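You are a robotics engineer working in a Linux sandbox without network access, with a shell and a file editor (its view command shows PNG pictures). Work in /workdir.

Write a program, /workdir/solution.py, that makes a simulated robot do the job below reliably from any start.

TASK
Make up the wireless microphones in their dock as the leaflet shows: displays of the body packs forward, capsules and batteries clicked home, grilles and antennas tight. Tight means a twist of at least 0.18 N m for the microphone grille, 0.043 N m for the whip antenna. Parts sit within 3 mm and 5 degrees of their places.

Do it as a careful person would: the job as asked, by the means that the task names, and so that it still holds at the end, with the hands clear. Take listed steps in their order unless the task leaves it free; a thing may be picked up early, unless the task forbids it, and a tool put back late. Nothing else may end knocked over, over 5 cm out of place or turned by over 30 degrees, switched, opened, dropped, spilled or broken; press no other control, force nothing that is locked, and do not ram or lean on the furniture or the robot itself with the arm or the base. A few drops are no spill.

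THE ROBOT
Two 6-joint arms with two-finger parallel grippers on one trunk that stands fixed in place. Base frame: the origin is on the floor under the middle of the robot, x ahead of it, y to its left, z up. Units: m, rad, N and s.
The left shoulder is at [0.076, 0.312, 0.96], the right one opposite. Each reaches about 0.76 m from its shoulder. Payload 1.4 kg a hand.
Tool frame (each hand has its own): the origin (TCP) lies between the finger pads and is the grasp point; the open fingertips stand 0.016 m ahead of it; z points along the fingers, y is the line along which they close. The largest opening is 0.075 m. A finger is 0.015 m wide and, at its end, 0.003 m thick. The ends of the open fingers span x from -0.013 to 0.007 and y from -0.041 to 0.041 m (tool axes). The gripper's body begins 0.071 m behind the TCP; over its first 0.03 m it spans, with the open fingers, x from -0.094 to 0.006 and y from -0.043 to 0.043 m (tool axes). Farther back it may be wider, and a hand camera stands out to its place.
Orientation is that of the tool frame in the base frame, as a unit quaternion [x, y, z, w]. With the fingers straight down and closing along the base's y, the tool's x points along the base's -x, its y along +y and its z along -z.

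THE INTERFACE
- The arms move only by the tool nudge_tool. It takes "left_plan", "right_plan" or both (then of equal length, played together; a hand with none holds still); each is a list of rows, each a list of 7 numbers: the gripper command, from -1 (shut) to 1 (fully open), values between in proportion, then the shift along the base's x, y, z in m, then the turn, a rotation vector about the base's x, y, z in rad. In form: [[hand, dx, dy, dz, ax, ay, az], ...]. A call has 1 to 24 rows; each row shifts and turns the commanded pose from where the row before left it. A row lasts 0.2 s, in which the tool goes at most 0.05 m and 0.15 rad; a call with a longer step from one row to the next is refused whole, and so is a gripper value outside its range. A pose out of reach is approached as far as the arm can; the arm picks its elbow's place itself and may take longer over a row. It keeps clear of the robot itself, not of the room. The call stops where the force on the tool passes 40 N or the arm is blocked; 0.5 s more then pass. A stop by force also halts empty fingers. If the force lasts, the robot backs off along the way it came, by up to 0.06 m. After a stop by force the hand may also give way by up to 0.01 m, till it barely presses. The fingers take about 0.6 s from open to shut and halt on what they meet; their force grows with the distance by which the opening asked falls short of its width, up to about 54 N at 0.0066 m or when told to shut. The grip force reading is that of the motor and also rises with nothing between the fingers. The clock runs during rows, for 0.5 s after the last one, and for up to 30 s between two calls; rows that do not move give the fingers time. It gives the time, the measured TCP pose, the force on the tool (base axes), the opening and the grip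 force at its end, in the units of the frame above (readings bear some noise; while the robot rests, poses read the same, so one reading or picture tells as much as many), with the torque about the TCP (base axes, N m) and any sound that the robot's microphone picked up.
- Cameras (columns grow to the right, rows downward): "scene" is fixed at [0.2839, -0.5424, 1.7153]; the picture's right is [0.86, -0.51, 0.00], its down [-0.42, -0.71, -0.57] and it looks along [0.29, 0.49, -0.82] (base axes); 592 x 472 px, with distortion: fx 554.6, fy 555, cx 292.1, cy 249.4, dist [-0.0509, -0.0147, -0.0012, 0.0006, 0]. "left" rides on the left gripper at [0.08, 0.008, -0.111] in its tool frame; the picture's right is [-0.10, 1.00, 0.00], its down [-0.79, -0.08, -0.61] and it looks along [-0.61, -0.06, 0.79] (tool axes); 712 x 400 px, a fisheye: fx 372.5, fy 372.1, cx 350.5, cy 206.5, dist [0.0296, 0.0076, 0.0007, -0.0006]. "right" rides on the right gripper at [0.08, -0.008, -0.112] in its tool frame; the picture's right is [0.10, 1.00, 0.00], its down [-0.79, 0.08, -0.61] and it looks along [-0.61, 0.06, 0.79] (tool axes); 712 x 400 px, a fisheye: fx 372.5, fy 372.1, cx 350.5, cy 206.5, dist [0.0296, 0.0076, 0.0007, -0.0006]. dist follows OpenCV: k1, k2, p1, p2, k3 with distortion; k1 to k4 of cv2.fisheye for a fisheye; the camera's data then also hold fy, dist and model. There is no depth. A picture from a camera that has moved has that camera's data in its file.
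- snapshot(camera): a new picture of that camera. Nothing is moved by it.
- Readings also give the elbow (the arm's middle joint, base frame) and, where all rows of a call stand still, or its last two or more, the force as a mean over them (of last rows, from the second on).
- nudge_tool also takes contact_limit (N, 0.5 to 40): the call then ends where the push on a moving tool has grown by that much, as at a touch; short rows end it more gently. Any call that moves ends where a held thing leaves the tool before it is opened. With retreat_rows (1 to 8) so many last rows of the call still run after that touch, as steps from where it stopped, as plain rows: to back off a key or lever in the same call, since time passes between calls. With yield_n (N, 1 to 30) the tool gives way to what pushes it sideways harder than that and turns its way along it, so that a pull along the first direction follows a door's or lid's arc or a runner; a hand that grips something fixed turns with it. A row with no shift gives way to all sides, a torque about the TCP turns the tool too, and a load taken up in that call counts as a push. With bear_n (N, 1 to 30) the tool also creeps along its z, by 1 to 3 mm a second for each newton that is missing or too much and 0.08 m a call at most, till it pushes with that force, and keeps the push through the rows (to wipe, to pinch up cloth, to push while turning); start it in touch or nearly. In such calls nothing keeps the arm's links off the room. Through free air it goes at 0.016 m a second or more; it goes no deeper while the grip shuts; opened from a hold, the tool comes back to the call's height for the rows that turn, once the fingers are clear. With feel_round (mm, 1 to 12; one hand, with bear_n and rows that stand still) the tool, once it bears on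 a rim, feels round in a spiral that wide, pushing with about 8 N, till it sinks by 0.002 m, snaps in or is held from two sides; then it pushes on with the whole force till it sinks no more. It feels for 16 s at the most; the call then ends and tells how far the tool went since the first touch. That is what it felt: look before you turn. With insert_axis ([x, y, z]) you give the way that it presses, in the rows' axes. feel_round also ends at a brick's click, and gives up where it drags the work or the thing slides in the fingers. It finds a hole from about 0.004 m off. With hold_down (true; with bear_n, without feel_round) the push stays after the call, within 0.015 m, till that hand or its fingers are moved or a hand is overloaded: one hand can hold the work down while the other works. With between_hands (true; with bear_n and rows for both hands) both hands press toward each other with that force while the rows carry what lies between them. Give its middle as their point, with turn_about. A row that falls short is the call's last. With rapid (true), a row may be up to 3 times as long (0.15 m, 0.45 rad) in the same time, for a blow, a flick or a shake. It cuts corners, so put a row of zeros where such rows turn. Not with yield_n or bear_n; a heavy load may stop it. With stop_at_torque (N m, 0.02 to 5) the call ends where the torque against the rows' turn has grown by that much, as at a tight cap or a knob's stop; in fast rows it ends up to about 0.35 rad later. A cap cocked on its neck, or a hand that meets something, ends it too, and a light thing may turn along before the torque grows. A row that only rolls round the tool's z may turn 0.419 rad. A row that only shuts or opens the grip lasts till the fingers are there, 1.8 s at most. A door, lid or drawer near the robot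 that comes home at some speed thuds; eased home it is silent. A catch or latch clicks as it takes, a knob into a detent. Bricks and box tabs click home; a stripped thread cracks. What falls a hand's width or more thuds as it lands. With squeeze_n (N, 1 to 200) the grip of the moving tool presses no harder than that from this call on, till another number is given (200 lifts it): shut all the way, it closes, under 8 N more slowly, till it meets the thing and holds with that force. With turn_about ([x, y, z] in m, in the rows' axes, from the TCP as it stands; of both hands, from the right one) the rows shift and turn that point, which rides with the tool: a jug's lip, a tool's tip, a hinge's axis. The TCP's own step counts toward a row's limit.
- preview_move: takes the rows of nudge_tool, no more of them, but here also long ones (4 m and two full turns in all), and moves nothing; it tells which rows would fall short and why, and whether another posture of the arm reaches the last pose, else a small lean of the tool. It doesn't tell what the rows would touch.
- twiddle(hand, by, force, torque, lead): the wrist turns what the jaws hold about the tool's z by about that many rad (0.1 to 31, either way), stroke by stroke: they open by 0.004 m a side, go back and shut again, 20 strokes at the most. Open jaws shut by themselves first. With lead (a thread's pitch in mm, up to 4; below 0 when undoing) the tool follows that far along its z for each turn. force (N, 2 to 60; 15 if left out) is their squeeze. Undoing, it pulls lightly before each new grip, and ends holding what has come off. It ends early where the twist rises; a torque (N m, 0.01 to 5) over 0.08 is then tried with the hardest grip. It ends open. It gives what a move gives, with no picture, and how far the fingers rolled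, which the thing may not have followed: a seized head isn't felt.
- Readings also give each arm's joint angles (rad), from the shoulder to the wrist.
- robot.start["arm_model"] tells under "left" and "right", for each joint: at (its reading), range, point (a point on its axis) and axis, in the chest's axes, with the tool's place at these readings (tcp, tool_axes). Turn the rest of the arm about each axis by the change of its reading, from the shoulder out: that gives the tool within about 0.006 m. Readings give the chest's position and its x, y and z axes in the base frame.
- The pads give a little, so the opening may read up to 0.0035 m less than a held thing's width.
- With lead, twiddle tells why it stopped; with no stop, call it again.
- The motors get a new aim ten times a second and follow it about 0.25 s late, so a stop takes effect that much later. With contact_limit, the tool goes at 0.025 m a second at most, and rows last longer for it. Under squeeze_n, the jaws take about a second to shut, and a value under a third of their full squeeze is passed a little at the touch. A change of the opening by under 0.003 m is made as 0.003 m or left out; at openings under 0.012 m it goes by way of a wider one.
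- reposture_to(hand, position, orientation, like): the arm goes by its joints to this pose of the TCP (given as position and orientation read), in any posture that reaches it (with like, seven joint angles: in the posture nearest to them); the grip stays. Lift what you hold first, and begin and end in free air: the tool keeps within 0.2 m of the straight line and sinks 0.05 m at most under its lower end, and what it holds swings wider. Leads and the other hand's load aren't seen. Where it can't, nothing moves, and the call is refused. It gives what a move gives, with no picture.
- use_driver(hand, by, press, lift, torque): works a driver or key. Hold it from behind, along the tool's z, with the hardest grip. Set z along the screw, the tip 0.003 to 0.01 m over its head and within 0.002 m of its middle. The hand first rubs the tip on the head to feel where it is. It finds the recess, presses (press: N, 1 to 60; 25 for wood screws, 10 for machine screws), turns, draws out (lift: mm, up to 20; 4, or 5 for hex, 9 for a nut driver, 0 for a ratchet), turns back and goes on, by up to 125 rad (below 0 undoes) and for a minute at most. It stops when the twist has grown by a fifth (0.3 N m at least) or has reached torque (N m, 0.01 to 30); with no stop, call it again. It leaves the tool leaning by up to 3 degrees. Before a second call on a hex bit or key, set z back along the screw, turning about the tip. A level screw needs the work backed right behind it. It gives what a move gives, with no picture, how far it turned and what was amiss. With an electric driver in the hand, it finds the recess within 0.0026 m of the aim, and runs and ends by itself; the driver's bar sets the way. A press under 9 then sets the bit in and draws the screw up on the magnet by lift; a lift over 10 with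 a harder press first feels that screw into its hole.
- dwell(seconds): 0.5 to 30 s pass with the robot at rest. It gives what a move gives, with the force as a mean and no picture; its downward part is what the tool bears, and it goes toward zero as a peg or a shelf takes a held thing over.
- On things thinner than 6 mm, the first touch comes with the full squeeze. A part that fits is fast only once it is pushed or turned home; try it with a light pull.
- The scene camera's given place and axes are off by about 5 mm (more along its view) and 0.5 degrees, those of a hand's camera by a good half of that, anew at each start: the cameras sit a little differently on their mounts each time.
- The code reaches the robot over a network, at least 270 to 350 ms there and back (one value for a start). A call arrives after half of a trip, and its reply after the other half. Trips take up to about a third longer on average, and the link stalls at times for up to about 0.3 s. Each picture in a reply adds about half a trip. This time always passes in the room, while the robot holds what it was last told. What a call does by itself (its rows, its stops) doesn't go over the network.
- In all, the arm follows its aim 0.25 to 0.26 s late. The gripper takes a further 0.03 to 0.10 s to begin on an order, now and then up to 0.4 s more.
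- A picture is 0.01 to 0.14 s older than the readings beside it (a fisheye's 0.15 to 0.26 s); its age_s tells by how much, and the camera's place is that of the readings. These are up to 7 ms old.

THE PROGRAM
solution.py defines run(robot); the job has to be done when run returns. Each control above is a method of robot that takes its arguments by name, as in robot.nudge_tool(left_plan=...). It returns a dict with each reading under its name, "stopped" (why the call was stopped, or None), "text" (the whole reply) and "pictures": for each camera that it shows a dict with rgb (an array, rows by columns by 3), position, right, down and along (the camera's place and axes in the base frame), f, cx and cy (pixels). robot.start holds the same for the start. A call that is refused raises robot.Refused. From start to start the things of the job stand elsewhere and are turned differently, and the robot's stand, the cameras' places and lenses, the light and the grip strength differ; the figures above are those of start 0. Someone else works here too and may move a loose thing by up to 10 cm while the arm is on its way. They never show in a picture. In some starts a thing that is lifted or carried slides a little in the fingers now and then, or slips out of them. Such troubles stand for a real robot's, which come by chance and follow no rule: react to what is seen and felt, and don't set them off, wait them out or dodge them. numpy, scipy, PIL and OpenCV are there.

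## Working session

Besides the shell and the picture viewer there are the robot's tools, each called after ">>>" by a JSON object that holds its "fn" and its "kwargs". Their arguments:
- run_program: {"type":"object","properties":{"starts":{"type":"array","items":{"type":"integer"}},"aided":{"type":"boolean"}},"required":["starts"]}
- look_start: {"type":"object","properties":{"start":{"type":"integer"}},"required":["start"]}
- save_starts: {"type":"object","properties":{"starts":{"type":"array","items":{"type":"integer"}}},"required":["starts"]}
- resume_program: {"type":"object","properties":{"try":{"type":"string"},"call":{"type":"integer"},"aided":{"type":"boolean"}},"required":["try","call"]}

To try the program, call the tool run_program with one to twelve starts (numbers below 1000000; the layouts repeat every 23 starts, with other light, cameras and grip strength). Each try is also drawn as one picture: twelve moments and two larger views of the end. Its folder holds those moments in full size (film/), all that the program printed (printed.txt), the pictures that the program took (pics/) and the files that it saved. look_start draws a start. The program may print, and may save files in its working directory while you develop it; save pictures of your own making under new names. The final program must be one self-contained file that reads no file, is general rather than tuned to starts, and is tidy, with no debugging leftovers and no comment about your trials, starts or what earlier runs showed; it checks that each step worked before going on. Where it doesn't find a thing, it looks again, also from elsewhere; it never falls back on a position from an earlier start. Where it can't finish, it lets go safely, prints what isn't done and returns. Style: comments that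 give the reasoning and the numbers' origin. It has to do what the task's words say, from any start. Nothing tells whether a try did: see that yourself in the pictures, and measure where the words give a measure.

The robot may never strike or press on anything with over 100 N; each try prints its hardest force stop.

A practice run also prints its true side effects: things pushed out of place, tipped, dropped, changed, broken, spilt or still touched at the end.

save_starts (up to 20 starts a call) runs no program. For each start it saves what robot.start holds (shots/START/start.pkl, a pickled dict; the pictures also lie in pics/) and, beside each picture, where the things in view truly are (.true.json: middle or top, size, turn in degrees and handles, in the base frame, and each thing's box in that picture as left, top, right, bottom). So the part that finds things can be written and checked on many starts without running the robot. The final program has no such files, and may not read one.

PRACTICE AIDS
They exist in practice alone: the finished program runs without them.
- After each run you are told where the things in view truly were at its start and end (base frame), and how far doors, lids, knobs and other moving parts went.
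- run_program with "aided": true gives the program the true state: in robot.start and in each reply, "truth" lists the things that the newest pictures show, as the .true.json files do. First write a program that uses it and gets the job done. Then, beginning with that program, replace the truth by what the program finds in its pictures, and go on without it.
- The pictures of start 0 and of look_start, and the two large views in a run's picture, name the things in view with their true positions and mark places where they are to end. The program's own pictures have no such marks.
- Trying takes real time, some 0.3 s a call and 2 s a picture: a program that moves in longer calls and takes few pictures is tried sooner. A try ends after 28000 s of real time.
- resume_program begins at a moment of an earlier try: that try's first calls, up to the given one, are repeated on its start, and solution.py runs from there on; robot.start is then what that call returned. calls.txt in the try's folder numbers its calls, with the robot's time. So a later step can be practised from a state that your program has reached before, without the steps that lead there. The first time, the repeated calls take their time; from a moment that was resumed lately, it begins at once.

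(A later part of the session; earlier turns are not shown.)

```bash
cd /workdir && cp -r src dev/src_ctx5 && python3 - <<'EOF'
p='src/d_arm.py'; s=open(p).read()
def rep(a,b):
    global s
    assert s.count(a)==1,(s.count(a),a)
    s=s.replace(a,b)
rep('''class Stopped(Exception):
    """A move ended early."""


def levers(side, q):
    """The torque on each joint per newton of the hand's weight."""
    shoulder, elbow, pitch, wrist, tool = arm_frames(side, q)
    mass = tool[..., :3, :3] @ HAND_MASS_AT + tool[..., :3, 3]
    joints = ((shoulder, 1, 1), (elbow, 1, 1), (pitch, 1, 1), (wrist, 0, -1), (wrist, 2, 1))
    torques = [sign * np.sum(f[..., :3, axis] * np.cross(UP, mass - f[..., :3, 3]), -1) for f, axis, sign in joints]
''','''class Trouble(Exception):
    """A step didn't go as planned; look again and start it anew."""


def levers(side, q, at=HAND_MASS_AT):
    """The torque on each joint per newton that bears down at a point of the tool."""
    shoulder, elbow, pitch, wrist, tool = arm_frames(side, q)
    point = tool[..., :3, :3] @ at + tool[..., :3, 3]
    joints = ((shoulder, 1, 1), (elbow, 1, 1), (pitch, 1, 1), (wrist, 0, -1), (wrist, 2, 1))
    torques = [sign * np.sum(f[..., :3, axis] * np.cross(UP, point - f[..., :3, 3]), -1) for f, axis, sign in joints]
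''')
rep('''        self.grip, self.load, self.q = 1.0, None, None
        self.take(robot.start)
        self.home = self.goal = self.command = self.q
        self.aim = self.read
        self.mount = inverse(self.read) @ camera_pose(robot.start['pictures'][side])
''','''        self.grip, self.load, self.q, self.partner, self.heard = 1.0, None, None, None, ''
        self.take(robot.start)
        self.home = self.goal = self.command = self.q
        self.aim, self.aim_unsure = self.read, False
        self.lens = robot.start['pictures'][side]
        self.mount = inverse(self.read) @ camera_pose(self.lens)
''')
a=s.index('    def play_rows('); b=s.index('    def trim(')
s=s[:a]+'''    def lose_aim(self):
        """The robot has changed its aim by itself. Take it to be what would hold the arm where it is."""
        self.goal, self.command = self.q, self.q + self.lag.at(self.q, self.lean)
        self.aim, self.aim_unsure = tool_at(self.side, self.command), True

    def play_rows(self, rows, **options):
        for first in range(0, len(rows), 24):
            reply = self.robot.nudge_tool(**{self.side + '_plan': rows[first:first + 24]}, **options)
            self.take(reply)
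            self.partner.take(reply)
            self.heard += reply.get('heard') or ''
            if reply['stopped']:
                self.lose_aim()
                raise Trouble('the %s arm was stopped: %s' % (self.side, reply['stopped']))

    def follow(self, path, speed=1.0, push=None, free=True, rest=0):
        """Go along a path of joint readings. After a move in free air, learn from where it ended."""
        start = self.q
        self.play_rows(self.rows(path, speed, push) + [[self.grip] + [0.0] * 6] * rest)
        if not free:
            return
        surprise = self.command - self.q - self.lag.at(self.q, self.lean)
        if self.aim_unsure:
            self.lose_aim()
            self.aim_unsure = False
        elif np.abs(surprise).max() > 0.06 or np.linalg.norm(jacobian(self.side, self.q)[:3] @ surprise) > 0.016:
            # Friction explains a third of that at most: the arm has met something, or the robot held it back.
            self.lose_aim()
            raise Trouble('the %s arm did not get where it was sent' % self.side)
        else:
            self.lag.learn(self.q, self.lean, self.command - self.q, np.linalg.norm(self.q - start))

    def allow_for_strain(self):
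        """Under a light push, the links bend by a millimetre or two more than the motors read."""
        self.estimate.loosen(self.play, spread_of(1.0, 0.3))

'''+s[b:]
rep('''    def settle(self, T, across, upright, point=(0, 0, 0), tries=4):
        """Correct till a point of the tool is this near to where the pose T puts it."""
        for _ in range(tries):
            miss = place(T, point) - place(self.T, point)
            if np.hypot(*miss[:2]) < across and abs(miss[2]) < upright and np.abs(gap(T, self.T)[3:]).max() < DEG:
                return True
            self.follow([self.joints(T)])
        return False
''','''    def go(self, T, speed=0.4, within=None, point=(0, 0, 0)):
        """Go straight to a true pose; then correct till a point of the tool is `within` that of its place."""
        self.follow(self.line(T), speed)
        for _ in range(4 if within else 0):
            miss = place(T, point) - place(self.T, point)
            if max(np.hypot(*miss[:2]), abs(miss[2])) < within and np.abs(gap(T, self.T)[3:]).max() < DEG:
                break
            self.follow([self.joints(T)])
''')
rep('''        count = int(max(np.linalg.norm(step[:3]) / 0.012, np.linalg.norm(step[3:]) / 0.06)) + 1
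        return self.joints(np.array([moved(start, step * k / count) for k in range(1, count + 1)]))
''','''        count = int(max(np.linalg.norm(step[:3]) / 0.012, np.linalg.norm(step[3:]) / 0.06)) + 1
        return self.joints(np.array([moved(start, step * k / count) for k in range(1, count + 1)]))
''')
rep('''        rows, at, turned_at = [], self.q, self.q.copy()
''','''        if joint_room(np.asarray(path)).min() < -0.02:
            raise Trouble('a pose is out of reach of the %s arm' % self.side)
        rows, at, turned_at = [], self.q, self.q.copy()
''')
open(p,'w').write(s)

p='src/e_world.py'; s=open(p).read()
rep('''        self.name, self.seated = shape.name, False
''','''        self.name, self.seat = shape.name, None
''')
rep('''    @property
    def middle(self):
''','''    def rides_on(self, frame):
        return self.parent is frame or (isinstance(self.parent, Thing) and self.parent.rides_on(frame))

    @property
    def middle(self):
''')
rep('''        self.things = []
''','''        self.arms[0].partner, self.arms[1].partner = self.arms[::-1]
        self.things = []
''')
rep('''    def other(self, arm):
        return self.arms[arm is self.arms[0]]

''','')
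s=s.replace('self.other(arm)','arm.partner')
a=s.index('    def table_distance('); b=s.index('    def viewpoints(')
s=s[:a]+'''    def room(self, arm, q, opening, loaded=False, instead=None, low=False, partner=None):
        """The least distance between arm and surroundings at each posture of a stack.

        With `loaded`, what the hand holds has to stay clear too; `instead` maps things to the poses that
        they will have by then, or to None; `partner` is the other arm's posture and opening by then.
        With `low`, nearness to the table counts less: fingertips that brush it do no harm.
        """
        T, instead = arm.tool(q), instead or {}
        opening = np.broadcast_to(opening, len(q))[:, None, None] / 2 * np.array([0, 1, 0])
        carried = [t for t in self.things if t.rides_on(arm)]
        rigid = np.vstack([PALM_SKIN] + [place(inverse(arm.T) @ t.T, t.shape.skin) for t in carried if loaded])
        hand = np.concatenate([FINGER_SKINS[0] - opening, FINGER_SKINS[1] + opening, rigid + 0 * opening], 1)
        centres, radii = arm.balls(q)
        # Far from the TCP the skin's points lie wider apart and the pose is less sure.
        thick = np.r_[np.clip(0.06 * np.linalg.norm(hand[0], axis=1) - 0.001, 0, 0.005), radii]
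        points = np.concatenate([hand @ T[:, :3, :3].swapaxes(1, 2) + T[:, None, :3, 3], centres], 1)
        far = 0.03
        distance = points[..., 2] - TABLE_Z - thick
        distance = np.minimum((distance - 0.7 * MM) * 3 if low else distance, far)
        bodies = [(t.shape, instead.get(t, t.T)) for t in self.things if t not in carried]
        partner = partner or (arm.partner.q, arm.partner.width)
        bodies += arm.partner.bodies(*partner) + self.clutter + [(TRUNK, np.eye(4))]
        reach = thick + far
        for shape, at in bodies:
            if at is None:
                continue
            middle, half = place(at, shape.centre), np.abs(at[:3, :3]) @ shape.size / 2
            near = np.abs(points[..., 2] - middle[2]) < half[2] + reach
            if shape is TRUNK:
                near[:, -4:] = False  # the upper arm stands on it
            for axis in (0, 1):
                near &= np.abs(points[..., axis] - middle[axis]) < half[axis] + reach
            if near.any():
                apart = shape.distance(place(inverse(at), points[near])) - thick[np.nonzero(near)[1]]
                distance[near] = np.minimum(distance[near], apart)
        theirs, their_radii = arm.partner.balls(partner[0])
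        sparse = np.r_[np.arange(0, hand.shape[1], 8), hand.shape[1] + np.arange(len(radii))]
        apart = np.linalg.norm(points[:, sparse, None] - theirs, axis=-1) - their_radii - thick[sparse, None]
        return np.minimum(distance.min(1), apart.min((1, 2)) - 0.005)

    def ways_out(self, arm, q):
        """Straight moves of the tool from a posture that don't take it nearer to anything, the roomiest first."""
        T, ways = arm.tool(q), []
        here = self.room(arm, q[None], arm.width, loaded=True)[0]
        back, inward = -T[:3, 2], unit((BASE[arm.side] - T[:3, 3]) * [1, 1, 0])
        for direction in (UP, back, inward, back + UP, inward + UP, np.cross(UP, inward), np.cross(inward, UP)):
            for length in (0.05, 0.1):
                path = arm.line(shift(length * unit(direction)) @ T, T)
                if joint_room(path).min() > 0.02:
                    room = self.room(arm, path, arm.width, loaded=True)
                    if room.min() > min(here - 0.002, 0.01):
                        ways.append((room[-1] + room.min() - 0.03 * length, list(path)))
        return [path for _, path in sorted(ways, key=lambda way: -way[0])]

    def link(self, arm, ends, margin, attempts):
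        """Waypoints from one posture to another that keep a margin from everything, or None."""
        at_ends = self.room(arm, ends, arm.width, loaded=True)

        def clear(a, b):
            path = a + np.linspace(0, 1, int(np.abs(b - a).max() / 0.025) + 2)[:, None] * (b - a)
            # Near its ends a path can't be asked for more room than they have.
            away = np.abs(path[:, None] - ends).max(2)
            wanted = np.minimum(margin, (at_ends - 0.002 + 0.08 * away).min(1))
            return all(np.all(self.room(arm, path[k::4], arm.width, loaded=True) >= wanted[k::4])
                       for k in (2, 0, 1, 3) if len(path) > k)

        def raised(q, lift, scatter):
            """Shoulder back and wrist up: the hand rises and comes nearer."""
            q = q + lift * np.array([0, -1.0, 0.35, 0, 0, 0]) + scatter * self.rng.normal(size=6)
            return np.clip(q, JOINT_LOW + 0.15, JOINT_HIGH - 0.15)

        if clear(*ends):
            return [ends[1]]
        for attempt in range(attempts):
            lift, scatter = (0.12 * (attempt + 1), 0) if attempt < 6 else (self.rng.uniform(0.05, 0.9), 0.008 * attempt)
            for vias in ([raised(ends.mean(0), lift, scatter)], [raised(q, lift, scatter) for q in ends]):
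                stops = [ends[0], *vias, ends[1]]
                if all(clear(a, b) for a, b in zip(stops, stops[1:])):
                    return stops[1:]
        return None

    def route(self, arm, goal):
        """Waypoints in joint space from where the arm is to a goal, or None. Tight ends are left in a straight line."""
        start = arm.goal
        direct = self.link(arm, np.array([start, goal]), 0.025, 6)
        if direct:
            return direct
        outs, ins = ([[q] + path for path in self.ways_out(arm, q)[:2] + [[]]] for q in (start, goal))
        for margin, attempts in ((0.025, 6), (0.02, 30), (0.008, 30)):
            for out, back in product(outs, ins):
                middle = self.link(arm, np.array([out[-1], back[-1]]), margin, attempts)
                if middle:
                    return out[1:] + middle + back[-2::-1]
        return None

'''+s[b:]
rep('''        self.things = []
''','''        self.things, self.clutter, self.rng = [], [], np.random.default_rng(0)
''')
rep('''        other = arm.partner
        centres, radii = other.balls(other.q)
        others = other.bodies() + [(t.shape, t.T) for t in self.things]
''','''        centres, radii = arm.partner.balls(arm.partner.q)
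        others = arm.partner.bodies() + self.clutter + [(t.shape, t.T) for t in self.things]
''')
rep("View(self.robot.start['pictures'][arm.side], cameras[k])","View(arm.lens, cameras[k])")
rep('''LEAFLET = Shape('leaflet', [Solid([(x, y + d, z) for x in (-210, 210) for y, z in ((0, 0), (140, 263)) for d in (0, 2)],
                                  (205, 200, 190))])''','''LEAFLET = Shape('leaflet', [Solid([(x, y, z) for x in (-210, 210) for y, z in ((0, 0), (140, 263), (142, 0))],
                                  (205, 200, 190), tapered=True)])''')
open(p,'w').write(s)
p='src/a_geometry.py'; s=open(p).read()
rep('from itertools import islice','from itertools import islice, product')
open(p,'w').write(s)
EOF
cat > src/f_plan.py <<'EOF'


# ----------------------------------------------------------------------------
# Choosing grasps. A part goes to its seat in one grasp if some grasp fits both
# where it lies and where it belongs; else it is put down on the way, turned or
# nearer the other arm, and taken anew.
# ----------------------------------------------------------------------------
TILTS = np.r_[-165:0:15, 0:40:10, 40:80:5, 80:130:10, 135:181:15] * DEG
APPROACH_GAP, RELEASE_GAP = 16 * MM, 8 * MM  # opening beyond the part's width
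BACK_OFF = 60 * MM
NO = np.inf


class Grasps:
    """Tool poses in a part's frame, each with the width of the part there and a cost."""

    def __init__(self, rows):
        self.T, self.width, self.cost = (np.array(column) for column in zip(*rows))


def grasps_of(*families):
    """Each family is (azimuths, width, heights, contacts), in degrees and mm.

    The jaws close square to the part's length; the tool tilts from that length by any of TILTS.
    A height is (how far up the part, cost); a contact is (x, z, cost), the spot on the pads that takes it.
    """
    return Grasps([(shift(0, 0, height * MM) @ leaning(azimuth * DEG, tilt) @ shift(-x * MM, 0, -z * MM),
                    width * MM, dear + shallow)
                   for azimuths, width, heights, contacts in families
                   for azimuth in azimuths for height, dear in heights for x, z, shallow in contacts for tilt in TILTS])


DEEP, SHALLOW, TIP = (0, 2, 0.0), (1.5, 8, 0.3), (2, 11.5, 0.7)
PACK_GRASPS = grasps_of(((90, 270), 64, ((62, 0.3), (72, 0.5)), (DEEP, SHALLOW)),
                        ((0, 180), 32, ((58, 0.0), (70, 0.1)), (DEEP,)))
RING_GRASPS = grasps_of(((0,), 35, ((6.5, 0), (8, 0.3), (9.5, 0.8)), (TIP,)))
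GRASPS = {
    HANDLE: grasps_of(((0,), 33, ((75, 0.1), (95, 0.0), (115, 0.3)), (DEEP, SHALLOW))),
    RED_RING: RING_GRASPS, BLUE_RING: RING_GRASPS,
    CAPSULE: grasps_of(((0,), 20, ((15, 0), (18, 0.3)), (DEEP, SHALLOW, TIP))),
    GRILLE: grasps_of(((0,), 47, ((31, 0),), (DEEP, SHALLOW))),
    BLACK_PACK: PACK_GRASPS, BEIGE_PACK: PACK_GRASPS,
    ANTENNA: grasps_of(((0,), 12.8, ((22, 0), (26, 0.2)), (DEEP, SHALLOW, TIP))),
    BATTERY: grasps_of(((90, 270), 36, ((31, 0), (52, 0)), (SHALLOW, TIP, (2.5, 13, 1.0))),
                       ((0, 180), 14, ((52, 0),), (SHALLOW,))),
}
ROUND = (HANDLE, RED_RING, BLUE_RING, CAPSULE, GRILLE, ANTENNA)

# Shut fingers press with the front edge of their tips; these poses hover 4 mm over a part's top.
FINGER_EDGE, PRESS_HOVER = np.array([6.5, 0, 16.5]) * MM, 4 * MM
PRESSES = {shape: grasps_of((azimuths, 0, (((shape.size[2] + PRESS_HOVER) / MM, 0),), ((*FINGER_EDGE[::2] / MM, 0),)))
           for shape, azimuths in ((CAPSULE, (0,)), (BATTERY, range(0, 180, 15)))}


def alike(shape, T):
    """The poses that can't be told from T, as far as jaws that close level can use them."""
    if shape is BATTERY:
        return T @ rot_z(np.array([0, np.pi]))
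    if shape not in ROUND:
        return T[None]
    if abs(T[2, 2]) > 0.9:
        return T @ rot_z(np.arange(0, 360, 10) * DEG)
    return T @ rot_z(np.arctan2(T[2, 1], T[2, 0]) + np.array([0, np.pi]))


def strain(q):
    """The cost of a posture: joints near their ends, an elbow nearly straight, a wrist bent far sideways."""
    room = joint_room(q)
    cost = 2.5 * np.exp(-np.maximum(room, 0) / 0.12) + 0.8 * np.exp(-np.maximum(q[..., 2] - ELBOW_BEND, 0) / 0.3)
    return np.where((room > 0.05) & (q[..., 2] > ELBOW_BEND + 0.12), cost + 0.35 * q[..., 4] ** 2, NO)


def hardest_push(side, q, point):
    """The robot calls its arm blocked when a wrist joint gives way by 0.45 rad, which takes 4.5 N m."""
    return 4.2 / np.maximum(np.abs(levers(side, q, point)[..., 3:]).max(-1), 0.01)


class Station:
    """A pose of a part with the cost of each arm, equivalent pose and grasp there.

    Reach is cheap to reckon and done at once; room is looked at only when a plan wants the station.
    The hand has to be able to back off, to `lift` the part and to open by `gap`; with `swing`, to turn
    it clockwise by so many steps of 10 degrees; with `pushing`, it should be able to bear down hard.
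    """

    def __init__(self, world, thing, T, lift=0.03, gap=APPROACH_GAP, grasps=None, toll=0.0, swing=0, pushing=False):
        self.world, self.thing, self.T, self.lift, self.gap, self.swing = world, thing, T, lift, gap, swing
        self.grasps, self.poses, self.checked = grasps or GRASPS[thing.shape], alike(thing.shape, T), False
        tools = self.poses[:, None] @ self.grasps.T
        stops = np.array([tools, tools @ shift(0, 0, -BACK_OFF), shift(0, 0, lift) @ tools])
        # The jaws have to close level and come from above or from the side.
        usable = (np.abs(tools[..., 2, 1]) < 0.3) & (tools[..., 2, 2] < 0.2)
        self.q = np.zeros((2, 3) + usable.shape + (6,))
        self.cost = np.full((2,) + usable.shape, NO)
        for a, arm in enumerate(world.arms):
            q = arm.joints(stops[:, usable])
            self.q[a][:, usable] = q
            weak = np.maximum(28 - hardest_push(arm.side, q[0], FINGER_EDGE), 0) if pushing else 0
            self.cost[a][usable] = strain(q).max(0) + toll + 0.3 * weak

    def check(self):
        if self.checked:
            return self
        for a, arm in enumerate(self.world.arms):
            for stop, where in enumerate((self.T, self.T, None)):
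                v, g = np.nonzero(np.isfinite(self.cost[a]))
                for part in (slice(k, k + 200) for k in range(0, len(v), 200)):
                    room = self.world.room(arm, self.q[a, stop, v[part], g[part]], self.grasps.width[g[part]] + self.gap,
                                           instead={self.thing: where}, low=True, partner=(arm.partner.home, WIDEST))
                    self.cost[a, v[part], g[part]] += np.where(
                        room > 0.5 * MM, (3, 2, 1)[stop] * np.exp(-np.abs(room) / (3.5 * MM)), NO)
        self.cost = np.max([np.roll(self.cost, steps, 1) for steps in range(self.swing + 1)], 0)
        self.checked = True
        return self

    def best(self):
        return self.cost.min(1)

    def pose_for(self, a, g):
        return self.poses[self.cost[a, :, g].argmin()]


def plan_legs(start, goal, stops):
    """The cheapest chain of (arm index, grasp index, from, to) between two stations, or None."""
    start.check()
    goal.check()
    grasp_cost = start.grasps.cost
    while True:
        via = np.array([stop.best() for stop in stops]).reshape((len(stops),) + start.best().shape)
        # holding[n][arm, grasp]: the cost of having the part in that grasp after putting it down n times
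        holding, came = [start.best() + grasp_cost], []
        for _ in range(3 if stops else 0):
            arriving = (holding[-1] + via).reshape(len(stops), -1)
            leaving = arriving.min(1)[:, None, None] + via + grasp_cost
            came.append((leaving.argmin(0), arriving.argmin(1)))
            holding.append(leaving.min(0))
        totals = np.array(holding) + goal.best()
        if not np.isfinite(totals.min()):
            return None
        n, a, g = np.unravel_index(totals.argmin(), totals.shape)
        legs, to = [], goal
        for stop_for, grasp_for in reversed(came[:n]):
            s = stop_for[a, g]
            legs.insert(0, (a, g, stops[s], to))
            to, (a, g) = stops[s], np.unravel_index(grasp_for[s], via.shape[1:])
        legs.insert(0, (a, g, start, to))
        unchecked = [leg[3] for leg in legs if not leg[3].checked]
        if not unchecked:
            return legs
        for stop in unchecked:
            stop.check()


# Screwing. Straight down, the hands reach hardly any seat, so a hand takes the part from the side and
# swings round it, stroke by stroke.
SWING_STEP = 5 * DEG
SWING_GAP = 12 * MM
TURNING = {GRILLE: GRASPS[GRILLE], ANTENNA: grasps_of(((0,), 12.8, ((22, 0),), (DEEP, SHALLOW)))}
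HOLDING = grasps_of(((0,), 33, ((75, 0), (95, 0), (115, 0)), (DEEP, SHALLOW)))


class Swings:
    """The headings from which an arm can grip an upright part, for each grasp of a set."""

    def __init__(self, world, arm, T, grasps, instead=None):
        self.world, self.arm, self.grasps, self.instead = world, arm, grasps, instead
        tools = T @ rot_z(np.arange(0, 2 * np.pi - 1e-6, SWING_STEP))[:, None] @ grasps.T
        self.q = arm.joints(np.array([tools, tools @ shift(0, 0, -BACK_OFF)]))
        self.cost = np.where((tools[..., 2, 2] < 0.2) & (tools[..., 2, 0] < 0.1), strain(self.q) + grasps.cost, NO)
        self.cost = self.cleared(self.cost, (arm.partner.home, WIDEST))

    def cleared(self, cost, partner):
        cost = cost.copy()
        where = np.nonzero(np.isfinite(cost))
        for part in (tuple(w[k:k + 200] for w in where) for k in range(0, len(where[0]), 200)):
            room = self.world.room(self.arm, self.q[part], self.grasps.width[0] + SWING_GAP,
                                   instead=self.instead, partner=partner)
            cost[part] += np.where(room > 2.5 * MM, 2 * np.exp(-np.abs(room) / (5 * MM)), NO)
        return cost

    def widest(self, partner=None, toll=30):
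        """The best (cost, grasp, lowest heading, highest heading, heading to come and go by).

        Wide swings need few strokes; the `toll` says how much that matters.
        """
        at, away = self.cleared(self.cost, partner) if partner else self.cost
        best, worst, entry = (NO,), at, away
        for steps in range(1, 21):
            worst, entry = np.maximum(worst, np.roll(at, -steps, 0)), np.minimum(entry, np.roll(away, -steps, 0))
            total = worst + 0.3 * entry + toll / steps
            k, g = np.unravel_index(total.argmin(), total.shape)
            if steps >= 3 and total[k, g] < best[0]:
                door = np.roll(away[:, g], -k)[:steps + 1].argmin()
                best = (total[k, g], g, *((k + np.array([0, steps, door])) * SWING_STEP))
        return best


def plan_pair(world, handle, grille, T, holders, holding=HOLDING):
    """How one arm can hold the handle at pose T while the other turns the grille: (cost, arm, grasp, swing)."""
    best = (NO,)
    instead = {handle: T, **{t: T @ t.local for t in world.things if t.parent is handle}}
    for holder in holders:
        holds = Swings(world, holder, T, holding, instead)
        cost = holds.cost.max(0)
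        if not np.isfinite(cost).any():
            continue
        swings = Swings(world, holder.partner, T @ grille.local, TURNING[GRILLE], instead)
        for k in range(0, len(cost), 2):
            # Of the grasps from one heading, a flat and low one leaves most room above it.
            g = (cost[k] + 20 * place(holding.T, (-0.09, 0, -0.07))[:, 0, 2]).argmin()
            if np.isfinite(cost[k, g]):
                swing = swings.widest((holds.q[0, k, g], holding.width[g]), toll=12)
                if swing[0] + cost[k, g] < best[0]:
                    best = (swing[0] + cost[k, g], holder, rot_z(k * SWING_STEP) @ holding.T[g], swing)
    return best
EOF
cat >> src/b_shapes.py <<'EOF'


def lying(height_mm, rise=0.0, spin=0.0):
    """A part on its side with its top along x and its axis so high at its foot."""
    return shift(0, 0, height_mm * MM) @ rot_y(np.pi / 2 - rise) @ rot_z(spin)


# How each part may safely be put down. The handle's taper lifts its top a little.
UPRIGHT = np.eye(4)
RESTS = {HANDLE: [lying(15, 2 / 135)], CAPSULE: [lying(10), UPRIGHT], ANTENNA: [lying(6.4)],
         BATTERY: [lying(7, 0, np.pi / 2)]}


def resting(shape, rest, xy, heading):
    """The pose of a part that rests in this way with its middle over a point of the table."""
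    middle, xy = place(rest, shape.centre), np.asarray(xy)
    return shift(xy[..., 0], xy[..., 1], TABLE_Z) @ rot_z(heading) @ shift(-middle[0], -middle[1], 0) @ rest
EOF
```

```text
(no output)
```

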